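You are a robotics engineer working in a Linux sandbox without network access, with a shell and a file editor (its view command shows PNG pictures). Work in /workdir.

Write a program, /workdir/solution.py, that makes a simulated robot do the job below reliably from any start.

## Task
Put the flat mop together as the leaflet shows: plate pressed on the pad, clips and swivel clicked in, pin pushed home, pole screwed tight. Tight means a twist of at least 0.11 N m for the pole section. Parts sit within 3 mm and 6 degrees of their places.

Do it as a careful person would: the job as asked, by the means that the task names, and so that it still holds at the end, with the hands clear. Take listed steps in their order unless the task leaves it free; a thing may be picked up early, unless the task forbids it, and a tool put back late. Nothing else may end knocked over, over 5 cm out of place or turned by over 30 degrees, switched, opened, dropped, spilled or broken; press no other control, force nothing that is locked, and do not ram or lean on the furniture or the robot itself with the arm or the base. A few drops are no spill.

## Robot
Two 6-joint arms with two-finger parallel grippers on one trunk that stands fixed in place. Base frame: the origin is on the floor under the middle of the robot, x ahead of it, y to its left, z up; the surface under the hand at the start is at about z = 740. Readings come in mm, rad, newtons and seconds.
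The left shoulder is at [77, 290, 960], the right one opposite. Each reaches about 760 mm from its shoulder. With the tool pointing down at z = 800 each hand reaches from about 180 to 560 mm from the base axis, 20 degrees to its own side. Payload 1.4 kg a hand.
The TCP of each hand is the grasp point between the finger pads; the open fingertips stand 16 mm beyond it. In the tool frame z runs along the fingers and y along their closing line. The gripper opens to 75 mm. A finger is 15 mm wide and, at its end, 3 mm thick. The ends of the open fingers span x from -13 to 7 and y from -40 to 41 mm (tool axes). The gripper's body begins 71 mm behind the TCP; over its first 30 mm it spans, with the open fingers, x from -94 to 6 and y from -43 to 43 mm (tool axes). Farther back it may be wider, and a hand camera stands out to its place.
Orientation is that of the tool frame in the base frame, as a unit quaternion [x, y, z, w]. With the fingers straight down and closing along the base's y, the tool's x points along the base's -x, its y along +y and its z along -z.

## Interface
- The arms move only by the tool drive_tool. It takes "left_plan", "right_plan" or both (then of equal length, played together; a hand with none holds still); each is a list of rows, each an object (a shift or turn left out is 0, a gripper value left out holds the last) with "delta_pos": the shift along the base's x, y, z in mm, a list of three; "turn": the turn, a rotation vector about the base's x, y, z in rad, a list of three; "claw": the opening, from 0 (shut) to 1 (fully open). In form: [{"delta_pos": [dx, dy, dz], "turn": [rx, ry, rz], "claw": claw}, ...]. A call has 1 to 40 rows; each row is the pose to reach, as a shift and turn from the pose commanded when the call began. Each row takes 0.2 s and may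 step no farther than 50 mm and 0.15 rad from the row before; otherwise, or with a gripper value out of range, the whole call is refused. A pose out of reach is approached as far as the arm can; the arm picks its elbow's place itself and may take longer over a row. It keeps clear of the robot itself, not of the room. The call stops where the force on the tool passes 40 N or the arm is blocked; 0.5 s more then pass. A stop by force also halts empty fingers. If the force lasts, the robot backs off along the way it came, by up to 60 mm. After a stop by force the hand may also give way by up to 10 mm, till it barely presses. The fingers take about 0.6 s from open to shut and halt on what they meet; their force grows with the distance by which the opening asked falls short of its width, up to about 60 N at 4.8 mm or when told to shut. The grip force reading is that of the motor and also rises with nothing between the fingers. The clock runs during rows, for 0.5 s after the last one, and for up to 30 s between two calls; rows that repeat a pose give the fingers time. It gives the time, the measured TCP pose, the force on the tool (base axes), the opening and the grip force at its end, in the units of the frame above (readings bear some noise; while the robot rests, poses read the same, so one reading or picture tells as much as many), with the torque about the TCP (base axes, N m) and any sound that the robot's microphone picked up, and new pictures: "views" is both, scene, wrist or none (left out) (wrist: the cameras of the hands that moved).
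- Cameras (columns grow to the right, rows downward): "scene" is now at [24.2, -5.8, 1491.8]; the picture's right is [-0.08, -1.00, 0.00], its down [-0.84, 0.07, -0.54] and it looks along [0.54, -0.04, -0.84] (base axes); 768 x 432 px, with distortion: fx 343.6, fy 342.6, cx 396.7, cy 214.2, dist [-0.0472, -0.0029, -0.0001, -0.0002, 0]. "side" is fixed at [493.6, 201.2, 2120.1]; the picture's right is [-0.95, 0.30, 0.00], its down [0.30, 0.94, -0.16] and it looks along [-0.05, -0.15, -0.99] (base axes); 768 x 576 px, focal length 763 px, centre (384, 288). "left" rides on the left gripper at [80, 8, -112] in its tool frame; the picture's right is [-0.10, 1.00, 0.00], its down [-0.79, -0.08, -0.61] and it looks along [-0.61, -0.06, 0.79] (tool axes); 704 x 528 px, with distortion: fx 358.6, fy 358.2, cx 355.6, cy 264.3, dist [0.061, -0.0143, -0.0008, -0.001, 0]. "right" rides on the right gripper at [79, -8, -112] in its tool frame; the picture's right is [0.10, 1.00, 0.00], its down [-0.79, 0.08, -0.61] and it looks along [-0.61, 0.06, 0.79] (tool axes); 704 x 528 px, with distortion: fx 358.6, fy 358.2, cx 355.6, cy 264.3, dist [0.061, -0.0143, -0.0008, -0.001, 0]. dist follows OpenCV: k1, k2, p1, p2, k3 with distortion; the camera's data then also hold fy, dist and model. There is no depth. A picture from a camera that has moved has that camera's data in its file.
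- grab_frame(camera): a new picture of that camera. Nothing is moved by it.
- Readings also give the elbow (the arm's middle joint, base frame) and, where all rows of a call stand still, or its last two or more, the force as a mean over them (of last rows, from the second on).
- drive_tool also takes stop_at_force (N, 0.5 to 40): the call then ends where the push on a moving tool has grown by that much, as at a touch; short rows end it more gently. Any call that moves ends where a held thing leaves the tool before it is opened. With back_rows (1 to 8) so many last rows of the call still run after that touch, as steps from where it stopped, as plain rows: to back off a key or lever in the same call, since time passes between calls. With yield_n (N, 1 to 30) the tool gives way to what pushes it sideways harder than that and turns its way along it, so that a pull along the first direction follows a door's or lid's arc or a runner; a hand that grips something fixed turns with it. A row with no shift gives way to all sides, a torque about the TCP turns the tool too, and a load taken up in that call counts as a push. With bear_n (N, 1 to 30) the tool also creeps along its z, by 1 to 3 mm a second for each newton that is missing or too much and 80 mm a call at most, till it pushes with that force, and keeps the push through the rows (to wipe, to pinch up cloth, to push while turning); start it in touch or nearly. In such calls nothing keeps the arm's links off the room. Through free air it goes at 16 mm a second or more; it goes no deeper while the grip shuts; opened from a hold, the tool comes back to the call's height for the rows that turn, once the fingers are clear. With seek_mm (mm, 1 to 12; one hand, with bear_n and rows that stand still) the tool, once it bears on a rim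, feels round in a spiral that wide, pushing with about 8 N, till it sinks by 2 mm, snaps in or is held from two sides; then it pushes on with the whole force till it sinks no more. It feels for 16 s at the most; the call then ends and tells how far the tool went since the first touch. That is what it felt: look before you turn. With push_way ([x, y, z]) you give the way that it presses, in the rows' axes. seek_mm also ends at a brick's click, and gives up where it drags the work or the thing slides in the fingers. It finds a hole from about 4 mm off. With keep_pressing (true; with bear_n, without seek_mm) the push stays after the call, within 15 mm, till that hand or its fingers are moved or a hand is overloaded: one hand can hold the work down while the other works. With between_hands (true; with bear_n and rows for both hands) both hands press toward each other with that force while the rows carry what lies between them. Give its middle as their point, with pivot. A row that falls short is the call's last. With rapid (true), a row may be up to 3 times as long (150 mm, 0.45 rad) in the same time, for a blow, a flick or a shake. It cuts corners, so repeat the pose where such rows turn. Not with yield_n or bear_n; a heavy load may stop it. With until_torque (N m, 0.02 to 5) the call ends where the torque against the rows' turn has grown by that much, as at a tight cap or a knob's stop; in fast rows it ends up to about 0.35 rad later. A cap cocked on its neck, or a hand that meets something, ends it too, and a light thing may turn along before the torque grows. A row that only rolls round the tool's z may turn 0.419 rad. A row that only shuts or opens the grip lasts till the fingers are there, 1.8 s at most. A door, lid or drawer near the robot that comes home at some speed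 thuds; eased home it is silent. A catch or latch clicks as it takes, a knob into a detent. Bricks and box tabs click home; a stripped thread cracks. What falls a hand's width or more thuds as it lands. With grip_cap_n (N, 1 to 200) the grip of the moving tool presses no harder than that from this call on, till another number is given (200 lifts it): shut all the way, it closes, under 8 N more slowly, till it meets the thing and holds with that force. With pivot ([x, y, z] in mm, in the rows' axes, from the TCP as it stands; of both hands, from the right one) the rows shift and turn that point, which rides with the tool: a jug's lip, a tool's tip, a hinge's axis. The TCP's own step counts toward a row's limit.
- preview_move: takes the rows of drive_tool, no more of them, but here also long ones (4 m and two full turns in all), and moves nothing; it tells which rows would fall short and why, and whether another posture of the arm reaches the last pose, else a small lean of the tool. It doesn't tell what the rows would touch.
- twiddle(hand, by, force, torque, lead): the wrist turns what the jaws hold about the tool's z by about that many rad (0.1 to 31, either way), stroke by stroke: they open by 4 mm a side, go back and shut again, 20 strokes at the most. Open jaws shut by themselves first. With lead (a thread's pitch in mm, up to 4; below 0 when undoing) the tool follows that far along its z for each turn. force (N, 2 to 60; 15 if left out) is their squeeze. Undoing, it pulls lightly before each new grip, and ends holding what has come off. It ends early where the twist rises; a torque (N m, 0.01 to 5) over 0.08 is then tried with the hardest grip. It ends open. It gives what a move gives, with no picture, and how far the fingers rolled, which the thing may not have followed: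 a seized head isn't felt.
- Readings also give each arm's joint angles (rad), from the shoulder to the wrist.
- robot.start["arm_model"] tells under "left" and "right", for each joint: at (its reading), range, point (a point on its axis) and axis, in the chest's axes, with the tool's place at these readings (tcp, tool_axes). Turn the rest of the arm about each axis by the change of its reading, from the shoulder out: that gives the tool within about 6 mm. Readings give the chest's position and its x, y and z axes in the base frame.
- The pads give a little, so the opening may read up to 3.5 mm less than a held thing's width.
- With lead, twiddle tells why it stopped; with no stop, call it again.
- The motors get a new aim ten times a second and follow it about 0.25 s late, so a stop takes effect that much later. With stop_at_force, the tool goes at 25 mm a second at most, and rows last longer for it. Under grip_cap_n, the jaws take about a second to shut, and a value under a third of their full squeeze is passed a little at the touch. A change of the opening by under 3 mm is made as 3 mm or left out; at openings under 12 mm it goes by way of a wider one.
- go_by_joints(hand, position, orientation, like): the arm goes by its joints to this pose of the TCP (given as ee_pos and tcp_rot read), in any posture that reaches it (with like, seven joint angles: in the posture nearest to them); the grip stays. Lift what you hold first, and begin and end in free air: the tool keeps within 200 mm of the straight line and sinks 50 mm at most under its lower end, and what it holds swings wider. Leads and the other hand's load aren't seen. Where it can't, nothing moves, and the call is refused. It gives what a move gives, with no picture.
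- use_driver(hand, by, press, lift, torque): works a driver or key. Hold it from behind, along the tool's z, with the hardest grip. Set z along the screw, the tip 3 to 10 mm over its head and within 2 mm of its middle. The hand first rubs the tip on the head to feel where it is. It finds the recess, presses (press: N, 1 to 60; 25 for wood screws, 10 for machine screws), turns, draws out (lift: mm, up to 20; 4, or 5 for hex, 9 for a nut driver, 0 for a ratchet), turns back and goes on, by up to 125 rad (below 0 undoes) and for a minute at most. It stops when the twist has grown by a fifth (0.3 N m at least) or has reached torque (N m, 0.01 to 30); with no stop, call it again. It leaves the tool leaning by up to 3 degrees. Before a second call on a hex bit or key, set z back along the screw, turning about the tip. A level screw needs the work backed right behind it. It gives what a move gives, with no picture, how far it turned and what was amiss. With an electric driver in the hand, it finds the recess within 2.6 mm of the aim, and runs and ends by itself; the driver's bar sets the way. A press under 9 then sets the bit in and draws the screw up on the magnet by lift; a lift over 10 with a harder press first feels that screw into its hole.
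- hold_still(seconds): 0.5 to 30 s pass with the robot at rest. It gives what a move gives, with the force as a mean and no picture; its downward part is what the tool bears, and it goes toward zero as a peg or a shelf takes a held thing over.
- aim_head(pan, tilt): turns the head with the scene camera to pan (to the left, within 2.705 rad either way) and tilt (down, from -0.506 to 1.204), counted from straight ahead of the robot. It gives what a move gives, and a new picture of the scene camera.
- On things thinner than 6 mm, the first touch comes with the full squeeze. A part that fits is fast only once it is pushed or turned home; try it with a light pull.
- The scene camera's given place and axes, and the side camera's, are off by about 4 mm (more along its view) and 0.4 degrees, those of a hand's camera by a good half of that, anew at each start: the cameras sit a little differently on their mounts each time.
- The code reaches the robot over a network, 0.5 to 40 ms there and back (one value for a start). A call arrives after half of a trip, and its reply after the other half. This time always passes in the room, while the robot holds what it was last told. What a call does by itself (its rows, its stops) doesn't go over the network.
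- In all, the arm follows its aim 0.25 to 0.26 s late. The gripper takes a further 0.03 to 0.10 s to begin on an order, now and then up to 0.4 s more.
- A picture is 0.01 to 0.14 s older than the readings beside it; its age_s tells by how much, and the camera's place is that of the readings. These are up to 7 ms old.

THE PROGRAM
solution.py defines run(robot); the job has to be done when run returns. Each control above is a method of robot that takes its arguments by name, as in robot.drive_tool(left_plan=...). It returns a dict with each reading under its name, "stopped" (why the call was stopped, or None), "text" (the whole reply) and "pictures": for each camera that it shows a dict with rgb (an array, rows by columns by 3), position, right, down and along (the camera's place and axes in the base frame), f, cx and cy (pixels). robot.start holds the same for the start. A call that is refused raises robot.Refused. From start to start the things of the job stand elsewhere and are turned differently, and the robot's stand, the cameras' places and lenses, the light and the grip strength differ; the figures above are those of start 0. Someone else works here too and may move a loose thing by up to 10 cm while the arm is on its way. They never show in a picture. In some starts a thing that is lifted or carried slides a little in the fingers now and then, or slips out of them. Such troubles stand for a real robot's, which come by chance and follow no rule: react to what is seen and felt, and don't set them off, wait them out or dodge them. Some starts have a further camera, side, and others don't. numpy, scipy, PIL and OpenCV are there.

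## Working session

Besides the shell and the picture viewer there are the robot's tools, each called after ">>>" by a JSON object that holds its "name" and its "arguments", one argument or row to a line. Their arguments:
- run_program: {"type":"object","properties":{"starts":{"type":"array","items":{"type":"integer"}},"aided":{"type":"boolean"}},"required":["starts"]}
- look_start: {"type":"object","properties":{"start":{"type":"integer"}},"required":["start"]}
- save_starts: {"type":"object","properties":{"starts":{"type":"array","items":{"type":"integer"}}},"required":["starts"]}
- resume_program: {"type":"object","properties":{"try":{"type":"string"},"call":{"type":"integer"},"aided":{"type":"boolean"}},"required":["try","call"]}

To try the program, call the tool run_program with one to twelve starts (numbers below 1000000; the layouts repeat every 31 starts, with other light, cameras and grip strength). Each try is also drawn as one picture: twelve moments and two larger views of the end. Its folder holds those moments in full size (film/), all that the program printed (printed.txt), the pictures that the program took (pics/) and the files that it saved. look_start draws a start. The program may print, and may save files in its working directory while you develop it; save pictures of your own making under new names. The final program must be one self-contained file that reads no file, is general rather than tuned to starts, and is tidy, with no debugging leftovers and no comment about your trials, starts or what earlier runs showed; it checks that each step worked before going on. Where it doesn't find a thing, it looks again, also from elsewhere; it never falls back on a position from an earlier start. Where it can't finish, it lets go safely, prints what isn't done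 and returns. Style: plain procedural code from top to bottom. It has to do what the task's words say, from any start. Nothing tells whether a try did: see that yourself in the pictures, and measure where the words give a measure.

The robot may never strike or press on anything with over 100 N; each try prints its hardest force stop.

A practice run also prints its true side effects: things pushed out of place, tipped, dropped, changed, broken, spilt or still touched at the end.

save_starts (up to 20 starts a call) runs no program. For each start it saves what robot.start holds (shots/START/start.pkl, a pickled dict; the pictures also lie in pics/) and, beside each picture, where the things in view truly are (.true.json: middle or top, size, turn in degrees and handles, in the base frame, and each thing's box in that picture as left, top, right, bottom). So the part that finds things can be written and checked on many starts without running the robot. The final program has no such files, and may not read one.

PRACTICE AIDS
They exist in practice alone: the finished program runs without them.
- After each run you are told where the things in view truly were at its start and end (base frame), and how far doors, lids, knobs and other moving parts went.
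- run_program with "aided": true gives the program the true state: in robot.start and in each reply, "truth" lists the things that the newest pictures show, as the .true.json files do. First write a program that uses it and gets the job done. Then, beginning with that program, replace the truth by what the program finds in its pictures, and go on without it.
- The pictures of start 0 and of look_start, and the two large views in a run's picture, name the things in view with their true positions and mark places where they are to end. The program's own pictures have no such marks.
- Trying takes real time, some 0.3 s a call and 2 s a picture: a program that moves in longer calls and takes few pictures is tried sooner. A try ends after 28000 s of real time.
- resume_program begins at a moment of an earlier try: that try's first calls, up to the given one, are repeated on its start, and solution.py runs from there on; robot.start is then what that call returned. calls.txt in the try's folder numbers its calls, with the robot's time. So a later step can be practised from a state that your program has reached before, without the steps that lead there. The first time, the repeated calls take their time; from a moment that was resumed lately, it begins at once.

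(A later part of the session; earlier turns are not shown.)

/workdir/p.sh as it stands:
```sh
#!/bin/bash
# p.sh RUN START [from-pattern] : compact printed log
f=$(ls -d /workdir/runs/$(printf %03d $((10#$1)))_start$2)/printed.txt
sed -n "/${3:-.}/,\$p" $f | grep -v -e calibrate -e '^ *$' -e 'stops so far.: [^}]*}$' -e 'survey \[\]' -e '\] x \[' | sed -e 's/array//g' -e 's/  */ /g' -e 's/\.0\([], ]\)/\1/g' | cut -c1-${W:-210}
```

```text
truly, at the end (base frame, mm): mop pad middle [419.0, 53.0, 744.0], turned -154.0 degrees; mop plate middle [421.0, 51.0, 761.0], turned 26.0 degrees; pole socket middle [421.0, 51.0, 819.0], turned 24.0 degrees; hinge pin middle [425.0, 43.0, 791.0], turned 25.0 degrees; end clip middle [542.0, 110.0, 764.0], turned -154.0 degrees; end clip middle [300.0, -8.0, 764.0], turned -154.0 degrees; swivel fork middle [421.0, 51.0, 778.0], turned 26.0 degrees; pole section middle [421.0, 51.0, 968.0], turned 33.0 degrees
                                                                                                                                                                                                                                                                                                                                                                                                                                                                                                                                                                                                                                                                                                                                                                                                                                                                                                                                                                                                                                                                                                                                                                                                                                                                                                                                                                                                                                                                                       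                                                                                                                                                                                                                                                                                                                                                                                                                                                                                                                                                                                                                                                                                                                                                                                                                                                                                                                                                                                                                                                               
real time 1427 cpu 63 calls 736 pictures 160

start 28: the program ran to its end; ended at 1606 s after 951 calls; force stops 0; side effects: none; picture: runs/044_start28/film.png
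truly, at the start (base frame, mm): mop pad middle [419.0, -40.0, 744.0], turned -88.0 degrees; mop plate middle [275.0, 24.0, 752.0], turned -85.0 degrees; pole socket middle [415.0, -455.0, 782.0], turned 35.0 degrees; hinge pin middle [556.0, -331.0, 748.0], turned -23.0 degrees; end clip middle [448.0, 228.0, 751.0], turned -177.0 degrees; end clip middle [264.0, 373.0, 751.0], turned -99.0 degrees; swivel fork middle [460.0, 350.0, 753.0], turned -106.0 degrees; pole section middle [327.0, -355.0, 885.0], turned -70.0 degrees; mop parts holder middle [313.0, -317.0, 758.0], turned -70.0 degrees; mop leaflet middle [662.0, -44.0, 873.0], turned -101.0 degrees
truly, at the end (base frame, mm): mop pad middle [359.0, 33.0, 744.0], turned -165.0 degrees; mop plate middle [357.0, 32.0, 761.0], turned -166.0 degrees; pole socket middle [357.0, 32.0, 819.0], turned -168.0 degrees; hinge pin middle [360.0, 23.0, 791.0], turned 14.0 degrees; end clip middle [488.0, 66.0, 764.0], turned -166.0 degrees; end clip middle [226.0, -2.0, 764.0], turned -165.0 degrees; swivel fork middle [357.0, 32.0, 778.0], turned -166.0 degrees; pole section middle [357.0, 32.0, 968.0], turned 81.0 degrees
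                                                                                                                                                                                                                                                                                                                                                                                                                                                                                                                                                                                                                                                                                                                                                                                                                                                                                                                                                                                                                                                                                                                                                                                                                                                                                                                                                                                                                                                                                                                                                                                                                                                                                                                                                                                                                                                                                                                                                                                                                                                                                                                                                                                                                                                                                                                                                                                                                                                                                                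                                                      
real time 1813 cpu 87 calls 952 pictures 219

start 29: the program ran to its end; ended at 1108 s after 719 calls; force stops 0; side effects: none; picture: runs/044_start29/film.png
truly, at the start (base frame, mm): mop pad middle [511.0, 93.0, 744.0], turned -87.0 degrees; mop plate middle [373.0, 97.0, 752.0], turned -92.0 degrees; pole socket middle [238.0, -189.0, 782.0], turned 169.0 degrees; hinge pin middle [507.0, -401.0, 748.0], turned 158.0 degrees; end clip middle [270.0, 205.0, 751.0], turned -62.0 degrees; end clip middle [393.0, 367.0, 751.0], turned -17.0 degrees; swivel fork middle [509.0, 326.0, 753.0], turned -116.0 degrees; pole section middle [441.0, -285.0, 885.0], turned -123.0 degrees; mop parts holder middle [463.0, -252.0, 758.0], turned -123.0 degrees; mop leaflet middle [706.0, 94.0, 873.0], turned -87.0 degrees
truly, at the end (base frame, mm): mop pad middle [396.0, 13.0, 744.0], turned -165.0 degrees; mop plate middle [395.0, 12.0, 761.0], turned -165.0 degrees; pole socket middle [395.0, 12.0, 819.0], turned -167.0 degrees; hinge pin middle [398.0, 3.0, 791.0], turned 15.0 degrees; end clip middle [526.0, 47.0, 764.0], turned -165.0 degrees; end clip middle [265.0, -23.0, 764.0], turned -165.0 degrees; swivel fork middle [395.0, 12.0, 778.0], turned 15.0 degrees; pole section middle [395.0, 12.0, 968.0], turned -12.0 degrees
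                                                                                                                                                                                                                                                                                                                                                                                                                                                                                                                                                                                                                                                                                                                                                                                                                                                                                                                                                                                                                                                                                                                                                                                                                                                                                                                                                                                                                                                                                                                                                                                                                                                                                                                                                                                                                                                                                                                                                                                                                                                                                                                                                                                                                                                                                                                                                                                                                                                                                                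                                                      
real time 1379 cpu 55 calls 720 pictures 163

start 30: the program ran to its end; ended at 1310 s after 776 calls; force stops 0; side effects: none; picture: runs/044_start30/film.png
truly, at the start (base frame, mm): mop pad middle [427.0, 101.0, 744.0], turned 89.0 degrees; mop plate middle [261.0, 31.0, 752.0], turned -84.0 degrees; pole socket middle [189.0, -199.0, 782.0], turned 97.0 degrees; hinge pin middle [376.0, -196.0, 748.0], turned -156.0 degrees; end clip middle [382.0, 343.0, 751.0], turned -49.0 degrees; end clip middle [254.0, 516.0, 751.0], turned 45.0 degrees; swivel fork middle [240.0, 352.0, 753.0], turned 94.0 degrees; pole section middle [515.0, -278.0, 885.0], turned -97.0 degrees; mop parts holder middle [519.0, -238.0, 758.0], turned -97.0 degrees; mop leaflet middle [694.0, 154.0, 873.0], turned -87.0 degrees
truly, at the end (base frame, mm): mop pad middle [386.0, 2.0, 744.0], turned 13.0 degrees; mop plate middle [387.0, 2.0, 761.0], turned -167.0 degrees; pole socket middle [387.0, 2.0, 819.0], turned 11.0 degrees; hinge pin middle [389.0, -7.0, 791.0], turned 13.0 degrees; end clip middle [519.0, 33.0, 764.0], turned -167.0 degrees; end clip middle [256.0, -30.0, 764.0], turned -167.0 degrees; swivel fork middle [387.0, 2.0, 778.0], turned 13.0 degrees; pole section middle [387.0, 1.0, 968.0], turned -17.0 degrees
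                                                                                                                                                                                                                                                                                                                                                                                                                                                                                                                                                                                                                                                                                                                                                                                                                                                                                                                                                                                                                                                                                                                                                                                                                                                                                                                                                                                                                                                                                                                                                                                                                                                                                                                                                                                                                                                                                                                                                                                                                                                                                                                                                                                                                                                                                                                                                                                                                                                                                                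                                                      
real time 1657 cpu 78 calls 777 pictures 182

start 31: the program ran to its end; ended at 1425 s after 903 calls; force stops 0; side effects: none; picture: runs/044_start31/film.png
truly, at the start (base frame, mm): mop pad middle [515.0, -30.0, 744.0], turned -90.0 degrees; mop plate middle [352.0, -10.0, 752.0], turned -82.0 degrees; pole socket middle [485.0, -92.0, 791.0], turned -106.0 degrees; hinge pin middle [327.0, -330.0, 748.0], turned 114.0 degrees; end clip middle [396.0, 226.0, 751.0], turned 52.0 degrees; end clip middle [539.0, 362.0, 751.0], turned 51.0 degrees; swivel fork middle [476.0, 206.0, 753.0], turned 11.0 degrees; pole section middle [508.0, -352.0, 885.0], turned -101.0 degrees; mop parts holder middle [516.0, -313.0, 758.0], turned -101.0 degrees
truly, at the end (base frame, mm): mop pad middle [430.0, 11.0, 744.0], turned -162.0 degrees; mop plate middle [430.0, 13.0, 761.0], turned -162.0 degrees; pole socket middle [430.0, 13.0, 819.0], turned 16.0 degrees; hinge pin middle [433.0, 4.0, 791.0], turned 17.0 degrees; end clip middle [558.0, 55.0, 764.0], turned 18.0 degrees; end clip middle [302.0, -30.0, 764.0], turned 18.0 degrees; swivel fork middle [430.0, 13.0, 778.0], turned -162.0 degrees; pole section middle [430.0, 13.0, 968.0], turned -12.0 degrees
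                                                                                                                                                                                                                                                                                                                                                                                                                                                                                                                                                                                                                                                                                                                                                                                                                                                                                                                                                                                                                                                                                                                                                                                                                                                                                                                                                                                                                                                                                                                                                                                                                                                                                                                                                                                                                                                                                                                                                                                                                                                                                                                                                                                                                                                                                                                                                                                                                                                                                                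                                                      
real time 1742 cpu 89 calls 904 pictures 203

start 34: the program ran to its end; ended at 1139 s after 752 calls; force stops 0; side effects: none; picture: runs/044_start34/film.png
truly, at the start (base frame, mm): mop pad middle [422.0, -52.0, 744.0], turned -99.0 degrees; mop plate middle [242.0, -43.0, 752.0], turned -97.0 degrees; pole socket middle [438.0, -520.0, 782.0], turned -65.0 degrees; hinge pin middle [525.0, -322.0, 748.0], turned -38.0 degrees; end clip middle [265.0, 194.0, 751.0], turned 87.0 degrees; end clip middle [335.0, 376.0, 751.0], turned -89.0 degrees; swivel fork middle [455.0, 202.0, 753.0], turned 126.0 degrees; pole section middle [341.0, -395.0, 885.0], turned -125.0 degrees; mop parts holder middle [363.0, -363.0, 758.0], turned -123.0 degrees; mop leaflet middle [656.0, -17.0, 873.0], turned -89.0 degrees
truly, at the end (base frame, mm): mop pad middle [343.0, 14.0, 744.0], turned -160.0 degrees; mop plate middle [342.0, 13.0, 761.0], turned -160.0 degrees; pole socket middle [342.0, 13.0, 819.0], turned 19.0 degrees; hinge pin middle [345.0, 5.0, 791.0], turned 19.0 degrees; end clip middle [469.0, 60.0, 764.0], turned 20.0 degrees; end clip middle [216.0, -33.0, 764.0], turned -159.0 degrees; swivel fork middle [342.0, 13.0, 778.0], turned -160.0 degrees; pole section middle [342.0, 13.0, 968.0], turned -53.0 degrees
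                                                                                                                                                                                                                                                                                                                                                                                                                                                                                                                                                                                                                                                                                                                                                                                                                                                                                                                                                                                                                                                                                                                                                                                                                                                                                                                                                                                                                                                                                                                                                                                                                                                                                                                                                                                                                                                                                                                                                                                                                                                                                                                                                                                                                                                                                                                                                                                                                                                                                                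                                                      
real time 1448 cpu 77 calls 753 pictures 179
```

```bash
cd /workdir; for s in 14 18 20 23 25 26 27 28 29 30 31 34; do echo "== $s"; W=130 ./p.sh 44 $s | grep "TROUBLE\|Not done\|press failed" | head -10; done;  W=150 ./p.sh 44 23 | grep "STEP" | head -20
```

```text
== 14
[153 t=318] TROUBLE the clip can't be found
[192 t=412] TROUBLE the mop isn't where it was seen
[369 t=757] TROUBLE the pin doesn't sit well in the fingers
== 18
[254 t=406] press failed stopped in row 5 (left hand): the arm was blocked; the commanded pose is now the measured one
[281 t=433] TROUBLE the clip isn't in its place
[300 t=471] TROUBLE the left hand doesn't hold the clip
== 20
== 23
[156 t=266] press failed stopped in row 13 (left hand): the arm was blocked; the commanded pose is now the measured one
[226 t=368] press failed stopped in row 5 (left hand): the arm was blocked (hand on something outside); the commanded pose is now 
[458 t=734] TROUBLE the pin isn't in its place
[492 t=809] TROUBLE the mop isn't where it was seen
[532 t=896] TROUBLE the mop isn't where it was seen
[536 t=913] TROUBLE the right arm didn't get to its place
[540 t=918] TROUBLE the right arm didn't get to its place
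[544 t=922] TROUBLE the right arm didn't get to its place
[548 t=927] TROUBLE the right arm didn't get to its place
[591 t=1021] TROUBLE the mop isn't where it was seen
== 25
== 26
[196 t=454] TROUBLE the clip or the mop isn't where it should be
== 27
[173 t=325] TROUBLE stopped in row 9 (left hand): the held thing left the tool; the commanded pose is now the measured one
[354 t=615] press failed stopped in row 5 (right hand): the arm was blocked; the commanded pose is now the measured one
== 28
[77 t=220] TROUBLE the plate or the pad isn't where it should be
[127 t=341] TROUBLE the plate or the pad isn't where it should be
[159 t=417] TROUBLE stopped in row 4 (right hand): the held thing left the tool; the commanded pose is now the measured one
== 29
[32 t=74] TROUBLE stopped in row 4 (left hand): the held thing left the tool; the commanded pose is now the measured one
== 30
[134 t=240] TROUBLE stopped in row 12 (left hand): the held thing left the tool; the commanded pose is now the measured one
[741 t=1245] TROUBLE the pole isn't screwed home
== 31
[44 t=87] TROUBLE stopped in row 4 (right hand): the held thing left the tool; the commanded pose is now the measured one
== 34
[68 t=128] TROUBLE stopped in row 16 (right hand): the held thing left the tool; the commanded pose is now the measured one
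[153 t=258] TROUBLE row 2 (row 2: joint 4 at its end (1 is at the shoulder); short by 10 mm and 0.017 rad)
[2 t=6] STEP things found
[17 t=40] STEP plate pressed on the pad
[183 t=300] STEP first clip clicked in
[239 t=384] STEP second clip clicked in
[267 t=423] STEP fork clicked in
[329 t=525] STEP socket set in the fork
[363 t=606] STEP pin pushed home
[468 t=758] STEP pin pushed home
[508 t=845] STEP pin pushed home
[568 t=977] STEP pin pushed home
```

View /workdir/runs/044_start23/film.png

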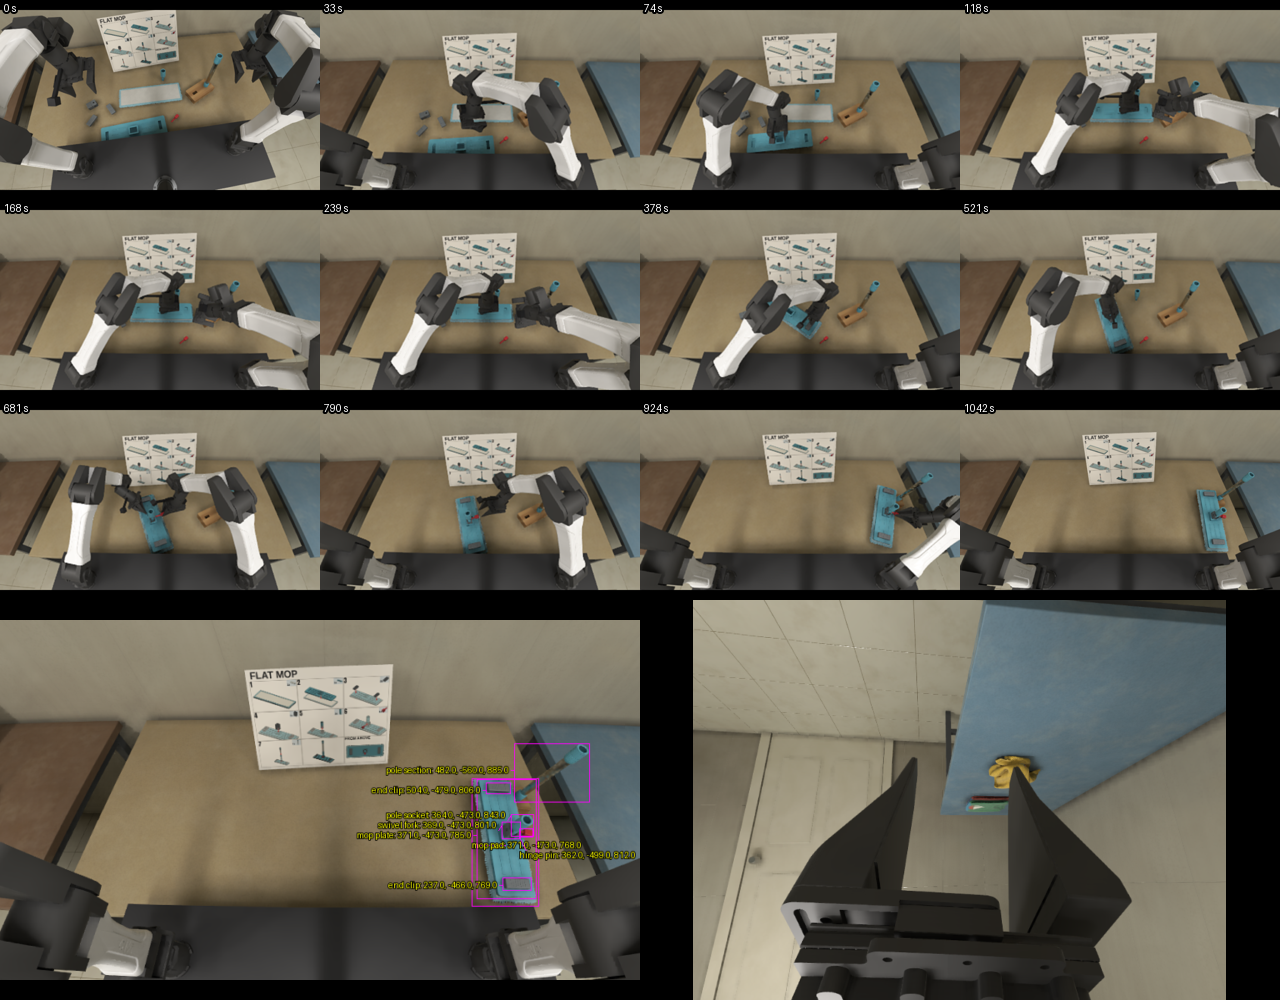

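```bash
cd /workdir && W=210 ./p.sh 44 23 | grep -v "adrift\|afresh\|stroke\|route" | awk -F'[[ ]' '($2>=405 && $2<534)' | cut -c1-210 | head -64
```

```text
[406 t=683] went on [ 9.66 -29.61 0.38]
[408 t=683] seat pin 0.87 0.71 [ -1.45 -30.44 0.41 0.32 0.39 -0.48] <plate [361, 72, 761] -160 0> <pin [374, 35, 791] 20 4>
[408 t=683] insert pin 0 30.4 1.5 [-0.6 -3.5 1.6]
[412 t=686] seat pin 0.83 0.7 [ -1.31 -29.57 0.94 1.1 -0.09 -0.5 ] <plate [361, 72, 761] -160 0> <pin [373, 35, 791] 20 3>
[412 t=686] press 5 [ 3.2 -5. 1.6] [-3.7 3.2 20. ]
[416 t=687] seat pin 0.79 0.7 [ -0.55 -28.49 1.65 1.65 -0.35 -0.45] <plate [361, 72, 761] -160 0> <pin [374, 36, 792] 20 3>
[416 t=687] press 7 [ 1.5 -8.1 0.8] [-1.7 5.2 21.4]
[420 t=689] seat pin 0.85 0.71 [ -0.44 -28.51 2.13 1.33 -0.37 -0.39] <plate [361, 72, 761] -160 0> <pin [374, 37, 792] 20 4>
[420 t=689] press 9 [ 2.7 -10.2 0.3] [-2.1 6.4 23.7]
[424 t=691] seat pin 0.79 0.7 [ -0.36 -28.32 2.53 1.34 -0.41 -0.34] <plate [361, 72, 761] -160 0> <pin [374, 37, 793] 20 4>
[424 t=691] press 11 [ 4.4 -10.8 1. ] [-2.3 8. 27.5]
[428 t=693] seat pin 0.71 0.71 [ -0.33 -25.88 2.64 1.47 -0.68 -0.31] <plate [361, 72, 761] -160 0> <pin [373, 39, 793] 20 4>
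[428 t=693] press 13 [ 4.6 -13.4 0.1] [-4. 10.1 32.1]
[432 t=695] seat pin 0.71 0.71 [ -0.27 -22.62 2.98 1.44 -0.78 -0.45] <plate [361, 72, 761] -160 0> <pin [372, 42, 793] 20 5>
[432 t=695] press 15 [ 4.6 -14.2 -0.9] [-3.6 11. 31. ]
[436 t=696] seat pin 0.7 0.72 [ -0.17 -20.51 3.08 0.7 -0.81 -0.35] <plate [361, 72, 761] -160 0> <pin [371, 44, 793] 20 6>
[436 t=696] press 17 [ 4.6 -15.1 -1.6] [-3.3 11.7 31.6]
[440 t=698] load pin 0.25 6 [ 0.11 2.49 -0.22 0.08 -0.04 -0.7 ]
[440 t=698] seat pin 0.32 0.11 [-2.29 -2.8 7.14 1.25 -1.71 1.74] <plate [352, 86, 761] -166 0> <pin [360, 61, 793] 21 5>
[440 t=698] press 19 [ 2.4 -13.6 -2.4] [-2.8 13.3 30.5]
[444 t=701] load pin 0.4 7 [ 0.03 -0.34 0.07 0.05 0. 0.15]
[444 t=701] seat pin 0 0.09 [-0.7 -4.13 2.43 -0.19 0.35 1.02] <plate [352, 86, 761] -166 0> <pin [360, 61, 793] 20 6>
[444 t=701] press 1 [-1.3 -4.9 1.3] [ 1.6 2.7 12. ]
[458 t=734] in seat pin 2 0.11 7 [-3.4 0.08 4.84 -0.65 0.06 -0.62] <plate [352, 86, 761] -166 0> <pin [360, 61, 793] 20 6>
[458 t=734] TROUBLE the pin isn't in its place
[464 t=744] look round {'leaflet': 0.93, 'holder': 0.6, 'pole': 0.64, 'pin': 0.42} {'pin'}
[468 t=758] in seat socket 2 0.74 95 [-2.45 -1.3 -0.9 -0.85 1.29 0.09] <plate [352, 86, 761] -166 0> <socket [351, 86, 819] 15 0>
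[468 t=758] STEP pin pushed home
[474 t=776] examine pin 3 (0.46, 0.69, ([ 0.07, -0.18, 0.98]), ([359.42, 60.5 , 785.27])) <pin [360, 61, 793] 20 6>
[474 t=776] plan pin right final 16 tilts [29.95 40. ] [356.15 62.23 791.5 ]
[477 t=790] spot pin (0.6, 29, 9, ([-4.27, 0.57, 0.49, -0.06, 0.12, 0.53]))
[479 t=793] spot pin (0.71, 31, 9, ([ 0.08, -0.16, 1.4 , -0.15, 0.27, -0.49]))
[480 t=797] at grasp [-0.73 0.79 1.43 0.25 -0.11 0.19]
[483 t=800] load pin 0.64 21 [ 0.23 0.42 -0.48 -0.26 0.59 0.34]
[485 t=801] load pin 0.61 25 [ 3.47 -0.24 -4.79 -0.1 -0.01 -0.04]
[488 t=805] load pin 0.61 25 [ 0.13 -0.02 -0.19 0.02 0.06 -0.03]
[489 t=805] leaning plate 0.24 78 [ 0. 0.03 1. 764.82]
[491 t=809] load pin 0.61 26 [ 0.13 -0.01 -0.19 -0. 0.06 -0. ]
[492 t=809] TROUBLE the mop isn't where it was seen
[502 t=831] look round {'leaflet': 0.94, 'plate': 0.59, 'holder': 0.57, 'pole': 0.64, 'pin': 0.48} {'pin', 'plate'}
[508 t=845] in seat socket 2 0.78 100 [-2.11 -2.45 -0.6 -2.48 0.75 -0.89] <plate [362, 23, 761] -169 0> <socket [362, 23, 819] 11 1>
[508 t=845] STEP pin pushed home
[515 t=866] examine pin 3 (0.87, 0.88, ([0.01, 0.13, 0.99]), ([362.2 , -5.04, 789.18])) <pin [367, -3, 789] 12 7>
[515 t=866] plan pin right final 16 tilts [42.37 35. ] [364.02 -0.53 791.5 ]
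[517 t=877] spot pin (0.91, 43, 9, ([-0.33, -0.11, 0.5 , -0.01, 0.03, -0.28]))
[519 t=880] spot pin (0.96, 39, 9, ([-1.05, 1.92, -0.05, 0.06, -0.14, 0.13]))
[520 t=884] at grasp [ 0.22 0.58 1.11 -0.03 -0.41 0.17]
[523 t=887] load pin 0.74 24 [ 0.5 -0.29 0.19 0.26 0.03 -0.32]
[525 t=888] load pin 0.55 23 [ 0.13 0.01 -0.2 0.03 0.26 -0.05]
[526 t=888] leaning plate 0.19 64 [ -0. 0.04 1. 768.52]
[528 t=893] load pin 0.55 23 [ 0.1 0.05 -0.12 0.01 0.13 -0.03]
[531 t=896] load pin 0.55 23 [ 0.09 0.02 -0.08 0.01 0.1 -0.02]
[532 t=896] leaning plate 0.26 86 [ 0. 0.01 1. 765.71]
[532 t=896] TROUBLE the mop isn't where it was seen
```

```bash
cd /workdir && wc -l src/*.py && grep -n "^def " src/j_steps.py
```

```text
   213 src/a_kin.py
   107 src/b_parts.py
    86 src/b_shapes.py
   224 src/c_plan.py
   195 src/d_vision.py
    40 src/e1.py
    43 src/e2.py
    32 src/e3.py
    35 src/e4.py
    26 src/e5.py
    43 src/e6.py
    33 src/e7.py
    70 src/e8.py
    32 src/e9.py
   249 src/e_robot.py
   215 src/f_see.py
   307 src/g_find.py
   217 src/h_grasp.py
   228 src/i_handle.py
   895 src/j_steps.py
    11 src/m1.py
   140 src/old_kin.py
    15 src/r1.py
    22 src/r2.py
    99 src/x_dev.py
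    21 src/x_dog.py
    71 src/x_log.py
  3669 total
18:def lose_mop():
23:def watch(hand, point, name, toward, distance, slope, room=22):
36:def dismiss(hand):
42:def onlooker_view(hand):
49:def sight_seat(hand, seat, earlier=(), strict=True):
69:def short_of(name, goal):
75:def line_up(hand, target, gap, tolerance, bias):
88:def weave(hand, goal, force=3.5, sizes=((1.5, 3), (3, 6), (4.5, 9))):
104:def insert(hand, seat, goal, aim=sight_seat):
132:def bring(name, seats, short=0.0):
158:def leave_in(hand, seat):
165:def mop_views(name, point, distance, slope):
179:def look_in_seat(name, point):
190:def unseat(name, steps):
203:def tips_on(R, points):
208:def shows(hand, T, point):
215:def find_hold(hand, name, tips, worth, force, sweep, point):
239:def plate_hold(hand, sweep, point, force):
246:def pad_hold(hand, sweep):
256:def hold_down(hand, T):
272:def lift_off(hand, rest):
280:def prepare():
303:def clear_off(name, room):
311:def pad_views(hand, pad):
320:def fit_pad(hand, views, lying):
328:def sight_pad(hand, views):
338:def pad_hangs_on(hand, views, lying):
350:def land_plate(hand, goal, onlooker):
370:def press_plate(hand, force, helped):
386:def stick_pad(hand, goal):
406:def measure_pad():
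422:def plate_goals():
426:def take_plate():
447:def pull_sweep(hand, T):
453:def peel_plate():
482:def lay_plate():
494:def bench_cost(places, bench):
501:def lay_ready(bench, slack):
521:def clicked():
526:def push_till_click(hand):
537:def click_in(name):
556:def socket_sits():
561:def check_socket():
566:def set_socket():
583:def refit_load(hand, views, angles, slides):
599:def sight_pin(hand, seat):
609:def pin_seat():
615:def measure_pin():
624:def grasp_in_seat(name, opening):
635:def lean_on_pin(hand, seat, rest, force, ramp):
646:def push_pin(hand, seat):
668:def start_pin():
691:def squeeze_pose(seat, left):
712:def squeeze_pin():
730:def push_pin_home():
743:def sight_pole(hand, seat):
756:def start_pole():
764:def arc(hand, T, point, angle):
770:def swing(hand, path, force):
775:def mop_from_above(T):
780:def grasp_pole():
791:def screw_pole():
831:def check_pole():
848:def withdraw():
858:def recover():
870:def run(robot):
```

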